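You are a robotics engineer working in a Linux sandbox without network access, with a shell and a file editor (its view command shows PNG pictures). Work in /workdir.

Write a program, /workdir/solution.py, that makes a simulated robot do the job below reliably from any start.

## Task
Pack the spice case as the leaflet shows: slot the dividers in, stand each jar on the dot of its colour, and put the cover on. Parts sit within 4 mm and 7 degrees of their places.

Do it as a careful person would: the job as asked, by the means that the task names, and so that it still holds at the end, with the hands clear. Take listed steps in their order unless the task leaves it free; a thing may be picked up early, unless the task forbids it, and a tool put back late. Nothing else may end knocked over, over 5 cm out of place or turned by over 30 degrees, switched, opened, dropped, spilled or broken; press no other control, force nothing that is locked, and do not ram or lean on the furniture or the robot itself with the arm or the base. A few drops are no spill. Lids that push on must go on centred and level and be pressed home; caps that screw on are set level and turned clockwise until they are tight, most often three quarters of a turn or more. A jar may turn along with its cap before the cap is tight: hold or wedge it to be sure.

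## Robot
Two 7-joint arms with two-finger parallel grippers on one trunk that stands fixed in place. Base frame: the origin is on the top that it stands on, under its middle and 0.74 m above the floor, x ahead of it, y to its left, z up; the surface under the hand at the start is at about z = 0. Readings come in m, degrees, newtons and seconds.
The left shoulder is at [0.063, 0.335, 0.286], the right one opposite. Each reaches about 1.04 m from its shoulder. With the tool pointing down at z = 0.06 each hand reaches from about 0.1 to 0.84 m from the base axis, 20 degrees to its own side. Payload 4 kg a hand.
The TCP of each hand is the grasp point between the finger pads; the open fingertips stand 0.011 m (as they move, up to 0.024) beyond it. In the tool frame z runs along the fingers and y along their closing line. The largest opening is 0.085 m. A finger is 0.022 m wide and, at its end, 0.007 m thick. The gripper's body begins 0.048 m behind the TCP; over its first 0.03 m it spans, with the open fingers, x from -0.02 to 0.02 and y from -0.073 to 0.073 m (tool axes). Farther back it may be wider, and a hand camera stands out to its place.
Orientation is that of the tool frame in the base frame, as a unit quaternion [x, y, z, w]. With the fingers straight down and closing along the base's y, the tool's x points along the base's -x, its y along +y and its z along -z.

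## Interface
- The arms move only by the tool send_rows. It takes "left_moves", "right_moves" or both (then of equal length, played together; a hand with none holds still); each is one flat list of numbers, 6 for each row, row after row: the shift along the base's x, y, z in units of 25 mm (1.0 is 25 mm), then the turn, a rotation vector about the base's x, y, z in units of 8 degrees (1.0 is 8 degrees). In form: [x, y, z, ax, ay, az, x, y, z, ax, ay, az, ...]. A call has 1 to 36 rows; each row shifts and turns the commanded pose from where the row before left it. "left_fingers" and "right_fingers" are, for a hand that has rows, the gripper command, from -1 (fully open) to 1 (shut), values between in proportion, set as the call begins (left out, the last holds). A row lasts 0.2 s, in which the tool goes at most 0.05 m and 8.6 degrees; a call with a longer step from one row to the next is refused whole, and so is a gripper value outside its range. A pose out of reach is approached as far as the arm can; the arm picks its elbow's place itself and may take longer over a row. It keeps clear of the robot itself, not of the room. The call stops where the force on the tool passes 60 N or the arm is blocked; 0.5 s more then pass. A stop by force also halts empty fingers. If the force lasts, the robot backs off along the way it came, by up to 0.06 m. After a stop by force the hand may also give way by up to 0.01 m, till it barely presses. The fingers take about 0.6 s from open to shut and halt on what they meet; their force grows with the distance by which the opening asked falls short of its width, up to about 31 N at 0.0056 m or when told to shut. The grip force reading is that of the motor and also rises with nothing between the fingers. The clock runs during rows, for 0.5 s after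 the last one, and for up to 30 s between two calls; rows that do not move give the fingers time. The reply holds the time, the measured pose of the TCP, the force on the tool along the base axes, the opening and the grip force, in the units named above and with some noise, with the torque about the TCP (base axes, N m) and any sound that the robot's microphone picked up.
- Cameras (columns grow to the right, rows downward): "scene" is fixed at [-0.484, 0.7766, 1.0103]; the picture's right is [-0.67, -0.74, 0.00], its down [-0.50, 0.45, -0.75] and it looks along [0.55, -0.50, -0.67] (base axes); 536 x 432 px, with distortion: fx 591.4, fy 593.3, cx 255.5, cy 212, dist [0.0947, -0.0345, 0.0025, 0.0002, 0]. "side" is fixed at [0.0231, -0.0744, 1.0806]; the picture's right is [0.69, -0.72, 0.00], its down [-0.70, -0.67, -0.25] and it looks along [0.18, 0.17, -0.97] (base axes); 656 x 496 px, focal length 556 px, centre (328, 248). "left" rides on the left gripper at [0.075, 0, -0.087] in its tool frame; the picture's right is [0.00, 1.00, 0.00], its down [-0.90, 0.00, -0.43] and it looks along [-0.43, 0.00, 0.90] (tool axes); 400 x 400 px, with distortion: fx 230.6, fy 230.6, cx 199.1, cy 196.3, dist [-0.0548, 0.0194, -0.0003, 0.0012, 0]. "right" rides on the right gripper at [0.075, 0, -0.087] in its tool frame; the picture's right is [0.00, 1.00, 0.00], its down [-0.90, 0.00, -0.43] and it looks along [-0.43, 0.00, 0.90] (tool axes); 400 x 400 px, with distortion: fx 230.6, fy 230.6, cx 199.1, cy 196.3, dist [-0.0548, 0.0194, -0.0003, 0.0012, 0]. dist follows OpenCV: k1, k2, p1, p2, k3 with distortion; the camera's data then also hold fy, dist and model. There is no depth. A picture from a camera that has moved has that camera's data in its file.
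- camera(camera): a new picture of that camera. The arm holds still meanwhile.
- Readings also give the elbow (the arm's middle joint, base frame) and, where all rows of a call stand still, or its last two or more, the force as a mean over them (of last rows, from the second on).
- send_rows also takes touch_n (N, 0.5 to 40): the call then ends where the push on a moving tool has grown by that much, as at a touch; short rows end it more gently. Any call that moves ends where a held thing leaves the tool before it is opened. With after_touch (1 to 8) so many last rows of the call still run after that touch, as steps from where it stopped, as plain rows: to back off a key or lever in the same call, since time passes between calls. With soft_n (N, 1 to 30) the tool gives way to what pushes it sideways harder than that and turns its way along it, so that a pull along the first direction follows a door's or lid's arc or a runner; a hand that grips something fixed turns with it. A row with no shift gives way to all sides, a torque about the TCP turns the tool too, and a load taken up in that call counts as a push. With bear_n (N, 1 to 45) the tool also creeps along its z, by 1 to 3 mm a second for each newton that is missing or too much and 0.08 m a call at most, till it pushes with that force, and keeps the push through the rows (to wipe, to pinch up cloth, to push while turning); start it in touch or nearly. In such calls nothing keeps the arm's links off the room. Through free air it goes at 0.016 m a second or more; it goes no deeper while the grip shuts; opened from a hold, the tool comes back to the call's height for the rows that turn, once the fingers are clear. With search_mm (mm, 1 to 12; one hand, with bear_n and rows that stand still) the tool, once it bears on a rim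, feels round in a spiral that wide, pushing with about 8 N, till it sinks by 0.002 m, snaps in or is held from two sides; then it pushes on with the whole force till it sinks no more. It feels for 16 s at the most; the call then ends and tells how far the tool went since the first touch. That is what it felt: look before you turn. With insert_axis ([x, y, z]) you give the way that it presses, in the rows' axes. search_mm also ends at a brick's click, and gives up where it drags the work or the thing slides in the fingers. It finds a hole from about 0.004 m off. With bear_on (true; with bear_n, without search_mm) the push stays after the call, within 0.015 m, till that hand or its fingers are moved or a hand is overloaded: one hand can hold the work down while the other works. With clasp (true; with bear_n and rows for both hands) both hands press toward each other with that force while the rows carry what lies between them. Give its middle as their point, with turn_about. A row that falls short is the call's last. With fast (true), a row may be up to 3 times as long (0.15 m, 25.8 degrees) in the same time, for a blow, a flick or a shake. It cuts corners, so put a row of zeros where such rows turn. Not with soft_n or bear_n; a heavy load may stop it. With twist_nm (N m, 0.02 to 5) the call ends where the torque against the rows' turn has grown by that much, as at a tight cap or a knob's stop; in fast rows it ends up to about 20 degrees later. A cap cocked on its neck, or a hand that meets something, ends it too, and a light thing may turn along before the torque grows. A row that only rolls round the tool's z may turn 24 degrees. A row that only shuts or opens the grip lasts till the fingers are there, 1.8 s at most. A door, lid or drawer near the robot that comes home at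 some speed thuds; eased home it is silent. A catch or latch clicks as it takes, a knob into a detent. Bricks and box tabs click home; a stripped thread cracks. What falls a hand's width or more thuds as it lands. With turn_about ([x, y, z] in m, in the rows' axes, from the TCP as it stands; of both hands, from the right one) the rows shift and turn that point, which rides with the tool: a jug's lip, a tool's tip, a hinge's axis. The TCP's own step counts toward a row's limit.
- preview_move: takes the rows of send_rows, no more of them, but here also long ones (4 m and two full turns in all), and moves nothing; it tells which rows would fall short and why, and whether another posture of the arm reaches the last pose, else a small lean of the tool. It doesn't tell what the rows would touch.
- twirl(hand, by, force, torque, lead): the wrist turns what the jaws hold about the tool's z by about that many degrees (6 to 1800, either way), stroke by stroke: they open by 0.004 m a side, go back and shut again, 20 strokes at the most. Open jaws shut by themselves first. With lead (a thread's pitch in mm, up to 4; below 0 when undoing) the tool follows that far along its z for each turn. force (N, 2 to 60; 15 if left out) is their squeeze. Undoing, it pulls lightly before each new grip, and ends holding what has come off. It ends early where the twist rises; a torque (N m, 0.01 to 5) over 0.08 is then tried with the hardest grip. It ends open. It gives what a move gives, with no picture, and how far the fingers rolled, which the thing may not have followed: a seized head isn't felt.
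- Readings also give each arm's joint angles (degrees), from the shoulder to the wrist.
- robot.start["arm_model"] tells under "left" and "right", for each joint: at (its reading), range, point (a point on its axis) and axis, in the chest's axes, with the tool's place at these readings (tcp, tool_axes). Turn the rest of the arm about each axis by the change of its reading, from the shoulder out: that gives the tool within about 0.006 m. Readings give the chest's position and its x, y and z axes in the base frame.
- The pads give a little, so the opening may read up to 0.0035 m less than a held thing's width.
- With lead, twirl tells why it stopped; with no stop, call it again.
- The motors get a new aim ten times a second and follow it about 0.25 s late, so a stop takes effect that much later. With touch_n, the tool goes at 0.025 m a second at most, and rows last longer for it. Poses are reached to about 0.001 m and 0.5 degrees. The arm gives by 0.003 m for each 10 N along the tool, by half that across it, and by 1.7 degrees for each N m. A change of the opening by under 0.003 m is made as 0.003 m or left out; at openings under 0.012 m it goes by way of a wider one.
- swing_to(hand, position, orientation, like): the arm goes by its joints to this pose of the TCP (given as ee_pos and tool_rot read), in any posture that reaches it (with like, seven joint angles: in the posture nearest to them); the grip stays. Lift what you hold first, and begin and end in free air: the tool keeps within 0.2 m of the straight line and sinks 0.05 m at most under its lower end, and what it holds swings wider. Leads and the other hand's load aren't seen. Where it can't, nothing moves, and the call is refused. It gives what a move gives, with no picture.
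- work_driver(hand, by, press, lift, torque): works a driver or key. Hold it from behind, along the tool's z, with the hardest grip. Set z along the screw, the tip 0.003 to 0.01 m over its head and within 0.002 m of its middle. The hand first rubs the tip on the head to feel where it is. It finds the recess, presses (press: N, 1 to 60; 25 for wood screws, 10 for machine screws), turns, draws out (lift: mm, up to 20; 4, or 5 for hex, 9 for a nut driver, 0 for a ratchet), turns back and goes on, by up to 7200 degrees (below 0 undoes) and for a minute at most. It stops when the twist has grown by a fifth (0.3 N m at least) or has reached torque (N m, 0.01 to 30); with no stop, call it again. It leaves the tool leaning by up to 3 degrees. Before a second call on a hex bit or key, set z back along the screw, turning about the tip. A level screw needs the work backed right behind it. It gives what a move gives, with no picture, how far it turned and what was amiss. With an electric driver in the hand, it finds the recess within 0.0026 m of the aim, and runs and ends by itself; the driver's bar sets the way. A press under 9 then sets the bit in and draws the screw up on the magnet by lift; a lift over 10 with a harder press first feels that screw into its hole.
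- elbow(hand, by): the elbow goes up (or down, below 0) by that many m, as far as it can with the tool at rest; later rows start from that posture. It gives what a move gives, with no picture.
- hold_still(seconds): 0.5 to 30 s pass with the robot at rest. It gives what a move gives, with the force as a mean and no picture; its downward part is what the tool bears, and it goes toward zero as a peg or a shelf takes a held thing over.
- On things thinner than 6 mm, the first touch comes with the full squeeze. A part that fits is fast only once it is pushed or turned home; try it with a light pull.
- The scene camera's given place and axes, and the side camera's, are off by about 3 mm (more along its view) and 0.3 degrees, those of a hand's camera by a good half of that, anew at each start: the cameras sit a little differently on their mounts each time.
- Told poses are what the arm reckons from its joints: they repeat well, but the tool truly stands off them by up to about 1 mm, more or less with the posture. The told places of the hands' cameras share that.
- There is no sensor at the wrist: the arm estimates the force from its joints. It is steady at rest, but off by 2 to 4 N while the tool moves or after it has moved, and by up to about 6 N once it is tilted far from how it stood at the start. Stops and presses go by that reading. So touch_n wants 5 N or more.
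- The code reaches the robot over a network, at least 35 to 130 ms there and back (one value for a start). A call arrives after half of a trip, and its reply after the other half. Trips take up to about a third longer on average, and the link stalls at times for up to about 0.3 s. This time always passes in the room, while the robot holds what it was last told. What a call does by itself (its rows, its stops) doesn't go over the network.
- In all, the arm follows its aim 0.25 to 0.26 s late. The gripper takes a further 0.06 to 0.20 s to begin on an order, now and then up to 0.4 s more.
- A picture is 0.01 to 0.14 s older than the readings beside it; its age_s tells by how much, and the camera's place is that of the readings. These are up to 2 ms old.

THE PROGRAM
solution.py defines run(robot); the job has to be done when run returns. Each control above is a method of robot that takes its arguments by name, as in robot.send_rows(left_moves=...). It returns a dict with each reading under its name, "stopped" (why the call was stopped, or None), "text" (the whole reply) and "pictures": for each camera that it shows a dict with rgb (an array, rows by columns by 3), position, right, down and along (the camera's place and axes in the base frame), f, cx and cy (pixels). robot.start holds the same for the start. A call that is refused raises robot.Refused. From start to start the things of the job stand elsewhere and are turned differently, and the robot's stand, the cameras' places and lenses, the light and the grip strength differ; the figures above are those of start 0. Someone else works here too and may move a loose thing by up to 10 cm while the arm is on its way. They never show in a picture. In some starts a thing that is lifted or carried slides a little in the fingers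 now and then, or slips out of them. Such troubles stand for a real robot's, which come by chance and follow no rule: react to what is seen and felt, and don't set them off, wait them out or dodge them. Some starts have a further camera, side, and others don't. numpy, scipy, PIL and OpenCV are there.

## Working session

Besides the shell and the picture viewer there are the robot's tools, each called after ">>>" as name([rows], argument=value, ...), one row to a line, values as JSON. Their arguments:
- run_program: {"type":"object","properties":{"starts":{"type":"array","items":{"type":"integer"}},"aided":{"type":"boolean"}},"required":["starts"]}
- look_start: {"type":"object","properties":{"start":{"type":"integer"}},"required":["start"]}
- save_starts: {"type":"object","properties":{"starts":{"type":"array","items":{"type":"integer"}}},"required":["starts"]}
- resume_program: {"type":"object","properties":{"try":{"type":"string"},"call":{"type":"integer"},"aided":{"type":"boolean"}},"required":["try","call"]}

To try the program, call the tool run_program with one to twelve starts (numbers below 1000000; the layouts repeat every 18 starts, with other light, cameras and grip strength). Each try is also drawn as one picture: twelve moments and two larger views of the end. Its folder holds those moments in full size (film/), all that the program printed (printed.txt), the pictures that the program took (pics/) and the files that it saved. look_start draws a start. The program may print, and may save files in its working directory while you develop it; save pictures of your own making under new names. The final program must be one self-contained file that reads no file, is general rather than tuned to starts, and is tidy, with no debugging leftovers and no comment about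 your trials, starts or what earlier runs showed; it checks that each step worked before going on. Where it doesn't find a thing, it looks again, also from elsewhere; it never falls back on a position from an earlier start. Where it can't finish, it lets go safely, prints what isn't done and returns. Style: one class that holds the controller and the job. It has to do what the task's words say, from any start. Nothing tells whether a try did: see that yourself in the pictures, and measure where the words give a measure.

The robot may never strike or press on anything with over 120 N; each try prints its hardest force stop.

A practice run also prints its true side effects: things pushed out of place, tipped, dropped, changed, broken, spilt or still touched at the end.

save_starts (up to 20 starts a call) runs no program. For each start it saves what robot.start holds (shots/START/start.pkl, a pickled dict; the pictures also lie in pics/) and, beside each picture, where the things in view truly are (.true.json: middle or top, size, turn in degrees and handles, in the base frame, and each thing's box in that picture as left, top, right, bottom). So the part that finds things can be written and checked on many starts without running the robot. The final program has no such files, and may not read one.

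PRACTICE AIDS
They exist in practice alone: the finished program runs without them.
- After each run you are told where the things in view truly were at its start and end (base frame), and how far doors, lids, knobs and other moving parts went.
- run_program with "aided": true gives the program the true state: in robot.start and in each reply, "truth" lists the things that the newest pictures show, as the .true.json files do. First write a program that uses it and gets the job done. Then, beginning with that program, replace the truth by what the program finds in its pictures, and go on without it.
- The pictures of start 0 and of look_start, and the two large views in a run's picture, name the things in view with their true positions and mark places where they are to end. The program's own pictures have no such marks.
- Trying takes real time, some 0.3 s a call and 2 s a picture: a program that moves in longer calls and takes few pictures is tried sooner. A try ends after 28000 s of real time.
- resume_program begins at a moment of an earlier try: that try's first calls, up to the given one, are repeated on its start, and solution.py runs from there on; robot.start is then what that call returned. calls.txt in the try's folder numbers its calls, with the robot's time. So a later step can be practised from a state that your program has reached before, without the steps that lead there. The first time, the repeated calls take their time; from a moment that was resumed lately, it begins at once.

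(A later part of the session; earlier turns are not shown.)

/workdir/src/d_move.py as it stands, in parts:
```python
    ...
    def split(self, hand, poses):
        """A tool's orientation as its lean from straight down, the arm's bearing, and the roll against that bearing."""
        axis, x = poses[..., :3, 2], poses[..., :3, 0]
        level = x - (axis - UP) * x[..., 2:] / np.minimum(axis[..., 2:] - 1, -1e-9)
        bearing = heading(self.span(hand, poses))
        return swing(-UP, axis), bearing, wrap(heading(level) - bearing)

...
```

>>> run_program(starts=[3600,3601,3602,3603,3604,3605], aided=false)

```text
start 3600: the program ran to its end; ended at 646 s after 389 calls; force stops 0; side effects: none; picture: runs/024_start3600/film.png
truly, at the start (base frame, m): spice case middle [0.323, 0.063, 0.025], turned 121.0 degrees; long divider middle [0.307, 0.373, 0.031], turned -90.0 degrees; cross divider middle [0.237, 0.44, 0.031], turned -90.0 degrees; cross divider middle [0.238, 0.304, 0.031], turned -90.0 degrees; turmeric jar middle [0.184, -0.273, 0.04], turned 110.0 degrees; paprika jar middle [0.399, -0.159, 0.044], turned 17.0 degrees; mint jar middle [0.111, -0.008, 0.035], turned -18.0 degrees; salt jar middle [0.45, -0.242, 0.044], turned -73.0 degrees; pepper jar middle [0.24, -0.15, 0.044], turned 3.0 degrees; sumac jar middle [0.32, -0.121, 0.044], turned -180.0 degrees; spice case cover middle [0.472, 0.391, 0.047], turned 0.0 degrees; divider board middle [0.342, 0.373, 0.013], turned -90.0 degrees; spice case leaflet middle [0.605, 0.07, 0.133], turned -90.0 degrees; jar board middle [0.345, -0.22, 0.005], turned -90.0 degrees; teal t-shirt middle [0.363, 0.654, 0.04], its own corners (two of the hem, then the upper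 outer ends) [[0.424, 0.68, 0.005], [0.373, 0.633, 0.005], [0.257, 0.666, 0.005], [0.339, 0.694, 0.005]], the middle of its top edge [0.348, 0.673, 0.083], 17% lying open; clothes basket middle [0.345, 0.642, 0.045], turned -90.0 degrees
truly, at the end (base frame, m): spice case middle [0.323, 0.063, 0.025], turned 121.0 degrees; long divider middle [0.323, 0.063, 0.026], turned 121.0 degrees; cross divider middle [0.309, 0.087, 0.026], turned -149.0 degrees; cross divider middle [0.337, 0.039, 0.026], turned -149.0 degrees; turmeric jar middle [0.327, 0.0, 0.039], turned 70.0 degrees; paprika jar middle [0.298, 0.049, 0.039], turned 48.0 degrees; mint jar middle [0.269, 0.097, 0.039], turned -16.0 degrees; salt jar middle [0.376, 0.03, 0.039], turned -42.0 degrees; pepper jar middle [0.347, 0.078, 0.039], turned 4.0 degrees; sumac jar middle [0.318, 0.127, 0.039], turned -163.0 degrees; spice case cover middle [0.323, 0.063, 0.065], turned -58.0 degrees; divider board middle [0.342, 0.373, 0.013], turned -90.0 degrees; jar board middle [0.345, -0.22, 0.005], turned -90.0 degrees; teal t-shirt middle [0.363, 0.654, 0.04], its own corners (two of the hem, then the upper outer ends) [[0.424, 0.68, 0.005], [0.373, 0.633, 0.005], [0.257, 0.666, 0.005], [0.339, 0.694, 0.005]], the middle of its top edge [0.348, 0.673, 0.083], 17% lying open; clothes basket middle [0.345, 0.642, 0.045], turned -90.0 degrees; spice case leaflet middle [0.605, 0.07, 0.133], turned -90.0 degrees
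The case is packed.

start 3601: the program ran to its end; ended at 615 s after 368 calls; force stops 0; side effects: none; picture: runs/024_start3601/film.png
truly, at the start (base frame, m): spice case middle [0.347, -0.073, 0.025], turned -119.0 degrees; long divider middle [0.306, 0.225, 0.031], turned -91.0 degrees; cross divider middle [0.238, 0.294, 0.031], turned -91.0 degrees; cross divider middle [0.235, 0.158, 0.031], turned -91.0 degrees; turmeric jar middle [0.139, -0.151, 0.035], turned 105.0 degrees; paprika jar middle [0.27, -0.314, 0.044], turned 51.0 degrees; mint jar middle [0.374, -0.571, 0.035], turned 136.0 degrees; salt jar middle [0.161, -0.518, 0.035], turned -169.0 degrees; pepper jar middle [0.345, -0.467, 0.044], turned -12.0 degrees; sumac jar middle [0.154, -0.448, 0.025], turned 96.0 degrees; spice case cover middle [0.454, 0.233, 0.047], turned -175.0 degrees; spice case leaflet middle [0.605, -0.08, 0.133], turned -90.0 degrees; divider board middle [0.341, 0.224, 0.013], turned -91.0 degrees
truly, at the end (base frame, m): spice case middle [0.347, -0.074, 0.025], turned -120.0 degrees; long divider middle [0.347, -0.074, 0.026], turned -120.0 degrees; cross divider middle [0.361, -0.049, 0.026], turned 150.0 degrees; cross divider middle [0.334, -0.098, 0.026], turned -30.0 degrees; turmeric jar middle [0.4, -0.038, 0.039], turned 75.0 degrees; paprika jar middle [0.371, -0.089, 0.039], turned 97.0 degrees; mint jar middle [0.342, -0.137, 0.039], turned -163.0 degrees; salt jar middle [0.35, -0.01, 0.039], turned -64.0 degrees; pepper jar middle [0.322, -0.06, 0.039], turned 48.0 degrees; sumac jar middle [0.295, -0.109, 0.039], turned 51.0 degrees; spice case cover middle [0.348, -0.074, 0.065], turned 60.0 degrees; jar board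 middle [0.345, -0.37, 0.005], turned -90.0 degrees; teal t-shirt middle [0.364, 0.504, 0.04], its own corners (two of the hem, then the upper outer ends) [[0.424, 0.53, 0.005], [0.373, 0.483, 0.005], [0.257, 0.516, 0.005], [0.339, 0.544, 0.005]], the middle of its top edge [0.348, 0.523, 0.083], 17% lying open; clothes basket middle [0.345, 0.492, 0.045], turned -90.0 degrees; divider board middle [0.341, 0.224, 0.013], turned -91.0 degrees; spice case leaflet middle [0.605, -0.08, 0.133], turned -90.0 degrees
The case is packed.

start 3602: the program ran to its end; ended at 542 s after 349 calls; force stops 0; side effects: none; picture: runs/024_start3602/film.png
truly, at the start (base frame, m): spice case middle [0.354, -0.023, 0.025], turned -32.0 degrees; long divider middle [0.289, 0.28, 0.031], turned -91.0 degrees; cross divider middle [0.221, 0.349, 0.031], turned -91.0 degrees; cross divider middle [0.218, 0.213, 0.031], turned -91.0 degrees; turmeric jar middle [0.269, -0.448, 0.044], turned -103.0 degrees; paprika jar middle [0.357, -0.217, 0.044], turned -63.0 degrees; mint jar middle [0.175, -0.21, 0.04], turned -104.0 degrees; salt jar middle [0.433, -0.434, 0.044], turned -38.0 degrees; pepper jar middle [0.21, -0.376, 0.044], turned -168.0 degrees; sumac jar middle [0.455, -0.196, 0.044], turned 81.0 degrees; spice case cover middle [0.411, 0.293, 0.047], turned 11.0 degrees; spice case leaflet middle [0.605, -0.03, 0.133], turned -90.0 degrees; jar board middle [0.343, -0.321, 0.005], turned -87.0 degrees; divider board middle [0.324, 0.279, 0.013], turned -91.0 degrees
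truly, at the end (base frame, m): spice case middle [0.354, -0.023, 0.025], turned -32.0 degrees; long divider middle [0.354, -0.023, 0.026], turned 148.0 degrees; cross divider middle [0.379, -0.038, 0.026], turned -122.0 degrees; cross divider middle [0.33, -0.008, 0.026], turned -122.0 degrees; turmeric jar middle [0.321, 0.031, 0.039], turned -15.0 degrees; paprika jar middle [0.368, 0.001, 0.039], turned -35.0 degrees; mint jar middle [0.417, -0.029, 0.039], turned -121.0 degrees; salt jar middle [0.29, -0.017, 0.039], turned 18.0 degrees; pepper jar middle [0.338, -0.048, 0.039], turned -110.0 degrees; sumac jar middle [0.387, -0.077, 0.039], turned 79.0 degrees; spice case cover middle [0.354, -0.024, 0.065], turned -32.0 degrees; jar board middle [0.343, -0.321, 0.005], turned -87.0 degrees; divider board middle [0.323, 0.279, 0.013], turned -91.0 degrees; teal t-shirt middle [0.363, 0.554, 0.04], its own corners (two of the hem, then the upper outer ends) [[0.424, 0.58, 0.005], [0.373, 0.533, 0.005], [0.257, 0.566, 0.005], [0.339, 0.594, 0.005]], the middle of its top edge [0.348, 0.573, 0.083], 17% lying open; clothes basket middle [0.345, 0.542, 0.045], turned -90.0 degrees
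The case is packed.

start 3603: the program ran to its end; ended at 745 s after 446 calls; force stops 0; side effects: none; picture: runs/024_start3603/film.png
truly, at the start (base frame, m): spice case middle [0.335, -0.084, 0.025], turned 166.0 degrees; long divider middle [0.31, 0.21, 0.031], turned -90.0 degrees; cross divider middle [0.24, 0.278, 0.031], turned -90.0 degrees; cross divider middle [0.24, 0.142, 0.031], turned -90.0 degrees; turmeric jar middle [0.291, -0.533, 0.04], turned -35.0 degrees; paprika jar middle [0.269, -0.26, 0.044], turned -86.0 degrees; mint jar middle [0.06, -0.15, 0.035], turned -23.0 degrees; salt jar middle [0.471, -0.452, 0.044], turned -102.0 degrees; pepper jar middle [0.34, -0.286, 0.044], turned 110.0 degrees; sumac jar middle [0.218, -0.382, 0.044], turned -143.0 degrees; spice case cover middle [0.462, 0.28, 0.047], turned 13.0 degrees; spice case leaflet middle [0.605, -0.08, 0.133], turned -90.0 degrees; jar board middle [0.341, -0.377, 0.005], turned -88.0 degrees; divider board middle [0.345, 0.21, 0.013], turned -90.0 degrees
truly, at the end (base frame, m): spice case middle [0.335, -0.084, 0.025], turned 166.0 degrees; long divider middle [0.335, -0.085, 0.026], turned 166.0 degrees; cross divider middle [0.308, -0.077, 0.026], turned -104.0 degrees; cross divider middle [0.363, -0.092, 0.026], turned -104.0 degrees; turmeric jar middle [0.384, -0.126, 0.039], turned 55.0 degrees; paprika jar middle [0.328, -0.112, 0.039], turned -84.0 degrees; mint jar middle [0.273, -0.099, 0.039], turned -82.0 degrees; salt jar middle [0.399, -0.071, 0.039], turned -40.0 degrees; pepper jar middle [0.343, -0.056, 0.039], turned 138.0 degrees; sumac jar middle [0.286, -0.043, 0.039], turned -68.0 degrees; spice case cover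 middle [0.336, -0.085, 0.065], turned -14.0 degrees; jar board middle [0.341, -0.377, 0.005], turned -88.0 degrees; teal t-shirt middle [0.364, 0.504, 0.04], its own corners (two of the hem, then the upper outer ends) [[0.424, 0.53, 0.005], [0.373, 0.483, 0.005], [0.257, 0.516, 0.005], [0.339, 0.544, 0.005]], the middle of its top edge [0.348, 0.523, 0.083], 17% lying open; clothes basket middle [0.345, 0.492, 0.045], turned -90.0 degrees; divider board middle [0.344, 0.21, 0.013], turned -90.0 degrees; spice case leaflet middle [0.605, -0.08, 0.133], turned -90.0 degrees
The case is packed.

start 3604: the program ran to its end; ended at 663 s after 393 calls; force stops 0; side effects: none; picture: runs/024_start3604/film.png
truly, at the start (base frame, m): spice case middle [0.36, -0.1, 0.025], turned -95.0 degrees; long divider middle [0.308, 0.217, 0.031], turned -87.0 degrees; cross divider middle [0.235, 0.282, 0.031], turned -87.0 degrees; cross divider middle [0.241, 0.146, 0.031], turned -87.0 degrees; turmeric jar middle [0.298, -0.483, 0.044], turned 24.0 degrees; paprika jar middle [0.196, -0.401, 0.044], turned -11.0 degrees; mint jar middle [0.438, -0.564, 0.039], turned -135.0 degrees; salt jar middle [0.118, -0.176, 0.035], turned 131.0 degrees; pepper jar middle [0.342, -0.304, 0.044], turned 176.0 degrees; sumac jar middle [0.583, -0.376, 0.035], turned 48.0 degrees; spice case cover middle [0.487, 0.263, 0.046], turned 4.0 degrees; spice case leaflet middle [0.605, -0.08, 0.133], turned -90.0 degrees; jar board middle [0.332, -0.389, 0.005], turned -97.0 degrees; divider board middle [0.343, 0.219, 0.013], turned -87.0 degrees
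truly, at the end (base frame, m): spice case middle [0.36, -0.1, 0.025], turned -95.0 degrees; long divider middle [0.36, -0.101, 0.026], turned -95.0 degrees; cross divider middle [0.363, -0.072, 0.026], turned 175.0 degrees; cross divider middle [0.358, -0.13, 0.026], turned 175.0 degrees; turmeric jar middle [0.394, -0.046, 0.039], turned 95.0 degrees; paprika jar middle [0.388, -0.104, 0.039], turned 30.0 degrees; mint jar middle [0.384, -0.16, 0.039], turned -65.0 degrees; salt jar middle [0.337, -0.042, 0.039], turned 112.0 degrees; pepper jar middle [0.331, -0.098, 0.039], turned -143.0 degrees; sumac jar middle [0.328, -0.156, 0.039], turned 89.0 degrees; spice case cover middle [0.361, -0.1, 0.065], turned -94.0 degrees; teal t-shirt middle [0.364, 0.504, 0.04], its own corners (two of the hem, then the upper outer ends) [[0.424, 0.53, 0.005], [0.373, 0.483, 0.005], [0.257, 0.516, 0.005], [0.339, 0.544, 0.005]], the middle of its top edge [0.348, 0.523, 0.083], 17% lying open; jar board middle [0.332, -0.389, 0.005], turned -97.0 degrees; clothes basket middle [0.345, 0.492, 0.045], turned -90.0 degrees; divider board middle [0.343, 0.219, 0.013], turned -87.0 degrees; spice case leaflet middle [0.605, -0.08, 0.133], turned -90.0 degrees
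The case is packed.

start 3605: the program ran to its end; ended at 569 s after 337 calls; force stops 0; side effects: none; picture: runs/024_start3605/film.png
truly, at the start (base frame, m): spice case middle [0.356, 0.125, 0.025], turned -43.0 degrees; long divider middle [0.311, 0.415, 0.031], turned -90.0 degrees; cross divider middle [0.242, 0.484, 0.031], turned -90.0 degrees; cross divider middle [0.241, 0.348, 0.031], turned -90.0 degrees; turmeric jar middle [0.337, -0.271, 0.044], turned 104.0 degrees; paprika jar middle [0.43, -0.379, 0.035], turned -137.0 degrees; mint jar middle [0.268, -0.136, 0.044], turned -157.0 degrees; salt jar middle [0.405, -0.132, 0.044], turned -133.0 degrees; pepper jar middle [0.062, -0.182, 0.035], turned -9.0 degrees; sumac jar middle [0.513, -0.208, 0.035], turned 117.0 degrees; spice case cover middle [0.414, 0.414, 0.047], turned -90.0 degrees; spice case leaflet middle [0.605, 0.12, 0.133], turned -90.0 degrees; divider board middle [0.346, 0.415, 0.013], turned -90.0 degrees; jar board middle [0.341, -0.196, 0.005], turned -90.0 degrees
truly, at the end (base frame, m): spice case middle [0.357, 0.126, 0.025], turned -43.0 degrees; long divider middle [0.358, 0.125, 0.026], turned 137.0 degrees; cross divider middle [0.337, 0.145, 0.026], turned -133.0 degrees; cross divider middle [0.379, 0.106, 0.026], turned -133.0 degrees; turmeric jar middle [0.335, 0.184, 0.039], turned 152.0 degrees; paprika jar middle [0.377, 0.146, 0.039], turned -90.0 degrees; mint jar middle [0.418, 0.107, 0.039], turned -141.0 degrees; salt jar middle [0.296, 0.143, 0.039], turned -101.0 degrees; pepper jar middle [0.338, 0.105, 0.039], turned 38.0 degrees; sumac jar middle [0.379, 0.065, 0.039], turned 149.0 degrees; spice case cover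 middle [0.357, 0.125, 0.065], turned 137.0 degrees; divider board middle [0.346, 0.415, 0.013], turned -91.0 degrees; jar board middle [0.341, -0.196, 0.005], turned -90.0 degrees; spice case leaflet middle [0.605, 0.12, 0.133], turned -90.0 degrees; clothes basket middle [0.345, 0.692, 0.045], turned -90.0 degrees; teal t-shirt middle [0.363, 0.704, 0.04], its own corners (two of the hem, then the upper outer ends) [[0.424, 0.73, 0.005], [0.373, 0.683, 0.005], [0.257, 0.716, 0.005], [0.339, 0.744, 0.005]], the middle of its top edge [0.348, 0.723, 0.083], 17% lying open
The case is packed.
```

```bash
cd /workdir; cat > dev/judge.py <<'E'
# each line: start, case x y yaw, long x y yaw, cross x y yaw, cross x y yaw, turmeric paprika mint salt pepper sumac (x y each), cover x y yaw   (mm)
import sys, numpy as np
for line in sys.stdin:
    if not line.strip(): continue
    s,*v=line.split(); v=np.array(v,float); c=v[:2]; a=np.radians(v[2]); R=np.array([[np.cos(a),np.sin(a)],[-np.sin(a),np.cos(a)]])
    L=lambda p:R@(p-c); yaw=lambda y,o:abs((y-v[2]-o+90)%180-90)
    d=[np.linalg.norm(L(v[3:5]))]+[np.hypot(abs(L(v[i:i+2])[0])-28.5,L(v[i:i+2])[1]) for i in (6,9)]
    j=[np.linalg.norm(L(v[12+2*k:14+2*k])-(57*(k%3-1),28.5*(1-2*(k//3)))) for k in range(6)]
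    cv=np.linalg.norm(L(v[24:26])); an=max(yaw(v[5],0),yaw(v[8],90),yaw(v[11],90),yaw(v[26],0))
    print(s,'div %.1f jar %.1f cover %.1f angle %.0f'%(max(d),max(j),cv,an),'OK' if max(d+j+[cv])<4 and an<7 else 'BAD')
E
python dev/judge.py <<'E'
3600 323 63 121 323 63 121 309 87 -149 337 39 -149 327 0 298 49 269 97 376 30 347 78 318 127 323 63 -58
3601 347 -74 -120 347 -74 -120 361 -49 150 334 -98 -30 400 -38 371 -89 342 -137 350 -10 322 -60 295 -109 348 -74 60
3602 354 -23 -32 354 -23 148 379 -38 -122 330 -8 -122 321 31 368 1 417 -29 290 -17 338 -48 387 -77 354 -24 -32
3603 335 -84 166 335 -85 166 308 -77 -104 363 -92 -104 384 -126 328 -112 273 -99 399 -71 343 -56 286 -43 336 -85 -14
3604 360 -100 -95 360 -101 -95 363 -72 175 358 -130 175 394 -46 388 -104 384 -160 337 -42 331 -98 328 -156 361 -100 -94
3605 357 126 -43 358 125 137 337 145 -133 379 106 -133 335 184 377 146 418 107 296 143 338 105 379 65 357 125 137
E
for s in 3600 3601 3602 3603 3604 3605; do echo $s $(grep -c hold_still runs/024_start$s/calls.txt); done
```

```text
3600 div 0.8 jar 1.4 cover 0.0 angle 1 OK
3601 div 1.4 jar 1.3 cover 1.0 angle 0 OK
3602 div 0.8 jar 1.2 cover 1.0 angle 0 OK
3603 div 1.2 jar 2.0 cover 1.4 angle 0 OK
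3604 div 1.7 jar 2.2 cover 1.0 angle 1 OK
3605 div 1.4 jar 1.7 cover 1.0 angle 0 OK
3600 0
3601 0
3602 0
3603 2
3604 0
3605 0
```

View /workdir/runs/024_start3603/film.png

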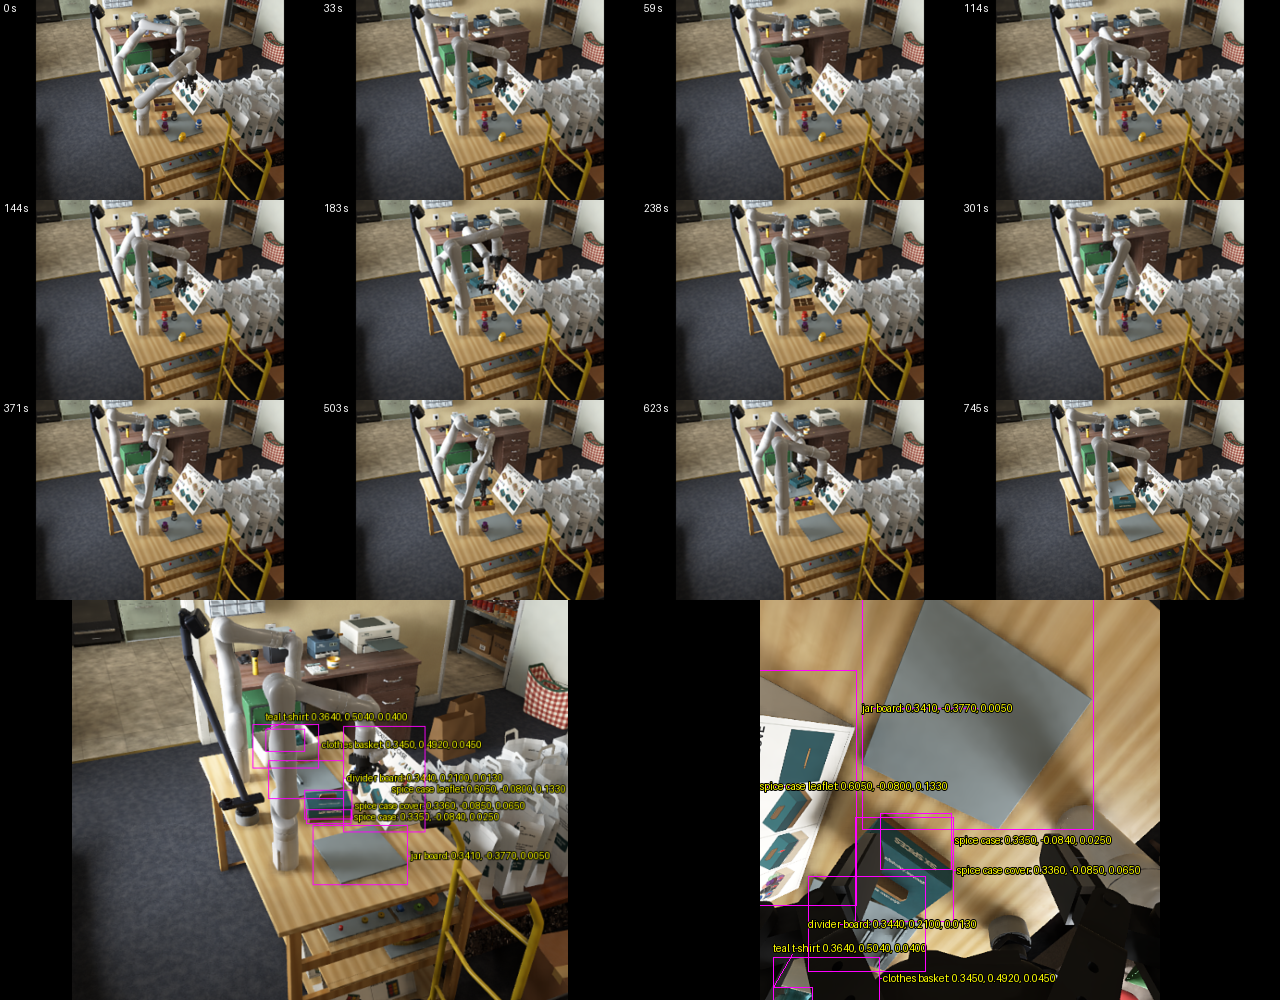

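>>> run_program(starts=[3606,3607,3608,3609,3610,3611], aided=false)

```text
start 3606: the program ran to its end; ended at 702 s after 408 calls; force stops 0; side effects: none; picture: runs/025_start3606/film.png
truly, at the start (base frame, m): spice case middle [0.378, 0.054, 0.025], turned -153.0 degrees; long divider middle [0.312, 0.305, 0.031], turned -88.0 degrees; cross divider middle [0.24, 0.37, 0.031], turned -88.0 degrees; cross divider middle [0.245, 0.234, 0.031], turned -88.0 degrees; turmeric jar middle [0.324, -0.408, 0.04], turned -75.0 degrees; paprika jar middle [0.386, -0.09, 0.039], turned -153.0 degrees; mint jar middle [0.274, -0.066, 0.025], turned 10.0 degrees; salt jar middle [0.437, -0.22, 0.044], turned -80.0 degrees; pepper jar middle [0.497, -0.292, 0.039], turned -47.0 degrees; sumac jar middle [0.199, -0.059, 0.035], turned -17.0 degrees; spice case cover middle [0.496, 0.359, 0.046], turned 154.0 degrees; spice case leaflet middle [0.605, 0.02, 0.133], turned -90.0 degrees; divider board middle [0.347, 0.306, 0.013], turned -88.0 degrees; jar board middle [0.33, -0.254, 0.005], turned -86.0 degrees
truly, at the end (base frame, m): spice case middle [0.379, 0.053, 0.025], turned -152.0 degrees; long divider middle [0.379, 0.054, 0.026], turned -152.0 degrees; cross divider middle [0.404, 0.066, 0.026], turned -62.0 degrees; cross divider middle [0.354, 0.041, 0.026], turned -62.0 degrees; turmeric jar middle [0.443, 0.054, 0.039], turned -3.0 degrees; paprika jar middle [0.392, 0.028, 0.039], turned -125.0 degrees; mint jar middle [0.342, 0.003, 0.039], turned 152.0 degrees; salt jar middle [0.416, 0.105, 0.039], turned -37.0 degrees; pepper jar middle [0.366, 0.079, 0.039], turned 67.0 degrees; sumac jar middle [0.316, 0.052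, 0.039], turned -18.0 degrees; spice case cover middle [0.38, 0.053, 0.065], turned 28.0 degrees; divider board middle [0.347, 0.306, 0.013], turned -88.0 degrees; jar board middle [0.33, -0.254, 0.005], turned -86.0 degrees; teal t-shirt middle [0.364, 0.604, 0.04], its own corners (two of the hem, then the upper outer ends) [[0.424, 0.63, 0.005], [0.373, 0.583, 0.005], [0.257, 0.616, 0.005], [0.339, 0.644, 0.005]], the middle of its top edge [0.348, 0.623, 0.083], 17% lying open; clothes basket middle [0.345, 0.592, 0.045], turned -90.0 degrees
The case is packed.

start 3607: the program ran to its end; ended at 574 s after 351 calls; force stops 0; side effects: none; picture: runs/025_start3607/film.png
truly, at the start (base frame, m): spice case middle [0.371, 0.054, 0.025], turned 86.0 degrees; long divider middle [0.305, 0.315, 0.031], turned -95.0 degrees; cross divider middle [0.242, 0.389, 0.031], turned -95.0 degrees; cross divider middle [0.23, 0.254, 0.031], turned -95.0 degrees; turmeric jar middle [0.417, -0.157, 0.044], turned 91.0 degrees; paprika jar middle [0.196, -0.04, 0.035], turned 170.0 degrees; mint jar middle [0.253, -0.226, 0.044], turned -22.0 degrees; salt jar middle [0.557, -0.443, 0.035], turned 73.0 degrees; pepper jar middle [0.188, -0.304, 0.04], turned 107.0 degrees; sumac jar middle [0.258, -0.475, 0.035], turned 77.0 degrees; spice case cover middle [0.453, 0.328, 0.047], turned 170.0 degrees; spice case leaflet middle [0.605, 0.02, 0.133], turned -90.0 degrees; divider board middle [0.34, 0.312, 0.013], turned -95.0 degrees; jar board middle [0.345, -0.27, 0.005], turned -90.0 degrees
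truly, at the end (base frame, m): spice case middle [0.373, 0.052, 0.025], turned 87.0 degrees; long divider middle [0.373, 0.053, 0.026], turned -93.0 degrees; cross divider middle [0.372, 0.025, 0.026], turned 176.0 degrees; cross divider middle [0.375, 0.082, 0.026], turned -3.0 degrees; turmeric jar middle [0.341, -0.003, 0.039], turned 87.0 degrees; paprika jar middle [0.344, 0.054, 0.039], turned 167.0 degrees; mint jar middle [0.348, 0.112, 0.039], turned 20.0 degrees; salt jar middle [0.399, -0.005, 0.039], turned 130.0 degrees; pepper jar middle [0.402, 0.052, 0.039], turned -107.0 degrees; sumac jar middle [0.404, 0.108, 0.039], turned 163.0 degrees; spice case cover middle [0.373, 0.052, 0.065], turned 87.0 degrees; divider board middle [0.339, 0.312, 0.013], turned -95.0 degrees; jar board middle [0.345, -0.27, 0.005], turned -90.0 degrees; teal t-shirt middle [0.364, 0.604, 0.04], its own corners (two of the hem, then the upper outer ends) [[0.424, 0.63, 0.005], [0.373, 0.583, 0.005], [0.257, 0.616, 0.005], [0.339, 0.644, 0.005]], the middle of its top edge [0.348, 0.623, 0.083], 17% lying open; clothes basket middle [0.345, 0.592, 0.045], turned -90.0 degrees
The case is packed.

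start 3608: the program ran to its end; ended at 569 s after 351 calls; force stops 0; side effects: none; picture: runs/025_start3608/film.png
truly, at the start (base frame, m): spice case middle [0.328, -0.068, 0.025], turned 127.0 degrees; long divider middle [0.309, 0.222, 0.031], turned -93.0 degrees; cross divider middle [0.243, 0.293, 0.031], turned -93.0 degrees; cross divider middle [0.236, 0.158, 0.031], turned -93.0 degrees; turmeric jar middle [0.234, -0.465, 0.044], turned 93.0 degrees; paprika jar middle [0.392, -0.471, 0.044], turned 99.0 degrees; mint jar middle [0.103, -0.182, 0.035], turned -133.0 degrees; salt jar middle [0.242, -0.309, 0.044], turned 101.0 degrees; pepper jar middle [0.337, -0.231, 0.04], turned 174.0 degrees; sumac jar middle [0.138, -0.482, 0.039], turned -33.0 degrees; spice case cover middle [0.46, 0.266, 0.047], turned 2.0 degrees; spice case leaflet middle [0.605, -0.08, 0.133], turned -90.0 degrees; divider board middle [0.344, 0.22, 0.013], turned -93.0 degrees; jar board middle [0.293, -0.392, 0.005], turned -83.0 degrees; plywood parts board middle [0.565, 0.107, -0.183], turned -90.0 degrees
truly, at the end (base frame, m): spice case middle [0.327, -0.067, 0.025], turned 127.0 degrees; long divider middle [0.327, -0.066, 0.026], turned -53.0 degrees; cross divider middle [0.31, -0.044, 0.026], turned -143.0 degrees; cross divider middle [0.345, -0.089, 0.026], turned -143.0 degrees; turmeric jar middle [0.339, -0.129, 0.039], turned 175.0 degrees; paprika jar middle [0.305, -0.084, 0.039], turned 166.0 degrees; mint jar middle [0.269, -0.038, 0.039], turned 173.0 degrees; salt jar middle [0.384, -0.095, 0.039], turned 123.0 degrees; pepper jar middle [0.349, -0.049, 0.039], turned -149.0 degrees; sumac jar middle [0.315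, -0.004, 0.039], turned 5.0 degrees; spice case cover middle [0.328, -0.067, 0.065], turned -52.0 degrees; teal t-shirt middle [0.364, 0.504, 0.04], its own corners (two of the hem, then the upper outer ends) [[0.424, 0.53, 0.005], [0.373, 0.483, 0.005], [0.257, 0.516, 0.005], [0.339, 0.544, 0.005]], the middle of its top edge [0.348, 0.523, 0.083], 17% lying open; clothes basket middle [0.345, 0.492, 0.045], turned -90.0 degrees; jar board middle [0.293, -0.392, 0.005], turned -83.0 degrees; divider board middle [0.343, 0.22, 0.013], turned -93.0 degrees; spice case leaflet middle [0.605, -0.08, 0.133], turned -90.0 degrees
The case is packed.

start 3609: the program ran to its end; ended at 620 s after 372 calls; force stops 0; side effects: none; picture: runs/025_start3609/film.png
truly, at the start (base frame, m): spice case middle [0.336, -0.085, 0.025], turned 27.0 degrees; long divider middle [0.31, 0.21, 0.031], turned -90.0 degrees; cross divider middle [0.24, 0.278, 0.031], turned -90.0 degrees; cross divider middle [0.24, 0.142, 0.031], turned -90.0 degrees; turmeric jar middle [0.217, -0.576, 0.035], turned -23.0 degrees; paprika jar middle [0.43, -0.32, 0.044], turned -24.0 degrees; mint jar middle [0.351, -0.27, 0.044], turned 123.0 degrees; salt jar middle [0.48, -0.524, 0.04], turned -20.0 degrees; pepper jar middle [0.039, -0.177, 0.035], turned 162.0 degrees; sumac jar middle [0.154, -0.475, 0.025], turned 84.0 degrees; spice case cover middle [0.428, 0.278, 0.047], turned -175.0 degrees; spice case leaflet middle [0.604, -0.056, 0.133], turned -89.0 degrees; divider board middle [0.345, 0.21, 0.013], turned -90.0 degrees; jar board middle [0.345, -0.37, 0.005], turned -90.0 degrees
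truly, at the end (base frame, m): spice case middle [0.337, -0.085, 0.025], turned 27.0 degrees; long divider middle [0.337, -0.085, 0.026], turned -153.0 degrees; cross divider middle [0.362, -0.073, 0.026], turned -63.0 degrees; cross divider middle [0.311, -0.099, 0.026], turned -63.0 degrees; turmeric jar middle [0.273, -0.087, 0.039], turned 109.0 degrees; paprika jar middle [0.324, -0.059, 0.039], turned 17.0 degrees; mint jar middle [0.376, -0.034, 0.039], turned 149.0 degrees; salt jar middle [0.299, -0.136, 0.039], turned 50.0 degrees; pepper jar middle [0.348, -0.111, 0.039], turned 99.0 degrees; sumac jar middle [0.402, -0.085, 0.039], turned -8.0 degrees; spice case cover middle [0.338, -0.086, 0.065], turned -153.0 degrees; jar board middle [0.345, -0.37, 0.005], turned -90.0 degrees; teal t-shirt middle [0.364, 0.504, 0.04], its own corners (two of the hem, then the upper outer ends) [[0.424, 0.53, 0.005], [0.373, 0.483, 0.005], [0.257, 0.516, 0.005], [0.339, 0.544, 0.005]], the middle of its top edge [0.348, 0.523, 0.083], 17% lying open; clothes basket middle [0.345, 0.492, 0.045], turned -90.0 degrees; divider board middle [0.345, 0.21, 0.013], turned -90.0 degrees; spice case leaflet middle [0.604, -0.056, 0.133], turned -89.0 degrees
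The case is packed.

start 3610: the program ran to its end; ended at 578 s after 344 calls; force stops 0; side effects: none; picture: runs/025_start3610/film.png
truly, at the start (base frame, m): spice case middle [0.297, -0.005, 0.025], turned 165.0 degrees; long divider middle [0.308, 0.311, 0.031], turned -94.0 degrees; cross divider middle [0.243, 0.384, 0.031], turned -94.0 degrees; cross divider middle [0.233, 0.248, 0.031], turned -94.0 degrees; turmeric jar middle [0.375, -0.437, 0.035], turned -77.0 degrees; paprika jar middle [0.239, -0.453, 0.035], turned -48.0 degrees; mint jar middle [0.444, 0.091, 0.035], turned -2.0 degrees; salt jar middle [0.124, -0.053, 0.035], turned -47.0 degrees; pepper jar middle [0.091, 0.094, 0.035], turned 156.0 degrees; sumac jar middle [0.258, -0.195, 0.044], turned 151.0 degrees; spice case cover middle [0.411, 0.303, 0.047], turned -94.0 degrees; spice case leaflet middle [0.605, 0.02, 0.133], turned -90.0 degrees; jar board middle [0.329, -0.26, 0.005], turned -90.0 degrees; divider board middle [0.343, 0.308, 0.013], turned -94.0 degrees; teal t-shirt middle [0.364, 0.604, 0.04], its own corners (two of the hem, then the upper outer ends) [[0.424, 0.63, 0.005], [0.373, 0.583, 0.005], [0.257, 0.616, 0.005], [0.339, 0.644, 0.005]], the middle of its top edge [0.348, 0.623, 0.083], 17% lying open; clothes basket middle [0.345, 0.592, 0.045], turned -90.0 degrees
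truly, at the end (base frame, m): spice case middle [0.297, -0.005, 0.025], turned 165.0 degrees; long divider middle [0.297, -0.006, 0.026], turned 165.0 degrees; cross divider middle [0.27, 0.001, 0.026], turned -105.0 degrees; cross divider middle [0.324, -0.013, 0.026], turned -105.0 degrees; turmeric jar middle [0.344, -0.048, 0.039], turned -17.0 degrees; paprika jar middle [0.289, -0.033, 0.039], turned -3.0 degrees; mint jar middle [0.233, -0.017, 0.039], turned -32.0 degrees; salt jar middle [0.359, 0.007, 0.039], turned -62.0 degrees; pepper jar middle [0.304, 0.024, 0.039], turned 171.0 degrees; sumac jar middle [0.249, 0.037, 0.039], turned -179.0 degrees; spice case cover middle [0.296, -0.006, 0.065], turned 165.0 degrees; divider board middle [0.342, 0.308, 0.013], turned -94.0 degrees; jar board middle [0.329, -0.26, 0.005], turned -90.0 degrees; teal t-shirt middle [0.364, 0.604, 0.04], its own corners (two of the hem, then the upper outer ends) [[0.424, 0.63, 0.005], [0.373, 0.583, 0.005], [0.257, 0.616, 0.005], [0.339, 0.644, 0.005]], the middle of its top edge [0.348, 0.623, 0.083], 17% lying open; clothes basket middle [0.345, 0.592, 0.045], turned -90.0 degrees
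The case is packed.

start 3611: the program ran to its end; ended at 696 s after 386 calls; force stops 0; side effects: none; picture: runs/025_start3611/film.png
truly, at the start (base frame, m): spice case middle [0.297, 0.177, 0.025], turned 7.0 degrees; long divider middle [0.285, 0.408, 0.031], turned -87.0 degrees; cross divider middle [0.212, 0.472, 0.031], turned -87.0 degrees; cross divider middle [0.22, 0.336, 0.031], turned -87.0 degrees; turmeric jar middle [0.399, -0.297, 0.044], turned 102.0 degrees; paprika jar middle [0.477, -0.211, 0.044], turned 8.0 degrees; mint jar middle [0.316, -0.39, 0.035], turned -55.0 degrees; salt jar middle [0.255, -0.06, 0.044], turned 24.0 degrees; pepper jar middle [0.369, -0.043, 0.044], turned -133.0 degrees; sumac jar middle [0.351, 0.04, 0.035], turned 162.0 degrees; spice case cover middle [0.477, 0.451, 0.045], turned 92.0 degrees; spice case leaflet middle [0.601, 0.111, 0.133], turned -89.0 degrees; jar board middle [0.345, -0.17, 0.005], turned -90.0 degrees; divider board middle [0.32, 0.41, 0.013], turned -87.0 degrees
truly, at the end (base frame, m): spice case middle [0.298, 0.177, 0.025], turned 7.0 degrees; long divider middle [0.298, 0.177, 0.026], turned -173.0 degrees; cross divider middle [0.326, 0.181, 0.026], turned -83.0 degrees; cross divider middle [0.27, 0.174, 0.026], turned -83.0 degrees; turmeric jar middle [0.238, 0.198, 0.039], turned 170.0 degrees; paprika jar middle [0.294, 0.206, 0.039], turned 60.0 degrees; mint jar middle [0.35, 0.212, 0.039], turned -3.0 degrees; salt jar middle [0.244, 0.142, 0.039], turned 31.0 degrees; pepper jar middle [0.301, 0.15, 0.039], turned -111.0 degrees; sumac jar middle [0.358, 0.157, 0.039], turned 170.0 degrees; spice case cover middle [0.298, 0.176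, 0.065], turned 7.0 degrees; divider board middle [0.32, 0.41, 0.013], turned -87.0 degrees; jar board middle [0.345, -0.17, 0.005], turned -90.0 degrees; spice case leaflet middle [0.601, 0.111, 0.133], turned -89.0 degrees; clothes basket middle [0.345, 0.692, 0.045], turned -90.0 degrees; teal t-shirt middle [0.363, 0.704, 0.04], its own corners (two of the hem, then the upper outer ends) [[0.424, 0.73, 0.005], [0.373, 0.683, 0.005], [0.257, 0.716, 0.005], [0.339, 0.744, 0.005]], the middle of its top edge [0.348, 0.723, 0.083], 17% lying open
The case is packed.
```

```bash
cd /workdir; python dev/judge.py <<'E'
3606 379 53 -152 379 54 -152 404 66 -62 354 41 -62 443 54 392 28 342 3 416 105 366 79 316 52 380 53 28
3607 373 52 87 373 53 -93 372 25 176 375 82 -3 341 -3 344 54 348 112 399 -5 402 52 404 108 373 52 87
3608 327 -67 127 327 -66 -53 310 -44 -143 345 -89 -143 339 -129 305 -84 269 -38 384 -95 349 -49 315 -4 328 -67 -52
3609 337 -85 27 337 -85 -153 362 -73 -63 311 -99 -63 273 -87 324 -59 376 -34 299 -136 348 -111 402 -85 338 -86 -153
3610 297 -5 165 297 -6 165 270 1 -105 324 -13 -105 344 -48 289 -33 233 -17 359 7 304 24 249 37 296 -6 165
3611 298 177 7 298 177 -173 326 181 -83 270 174 -83 238 198 294 206 350 212 244 142 301 150 358 157 298 176 7
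E
for d in runs/025_*; do echo $d $(grep -c hold_still $d/calls.txt); done
```

```text
3606 div 1.4 jar 1.9 cover 1.0 angle 0 OK
3607 div 1.6 jar 1.7 cover 0.0 angle 1 OK
3608 div 1.1 jar 1.1 cover 1.0 angle 1 OK
3609 div 1.2 jar 2.0 cover 1.4 angle 0 OK
3610 div 1.5 jar 1.7 cover 1.4 angle 0 OK
3611 div 0.6 jar 1.4 cover 1.0 angle 0 OK
runs/025_start3606 0
runs/025_start3607 0
runs/025_start3608 0
runs/025_start3609 0
runs/025_start3610 0
runs/025_start3611 0
```

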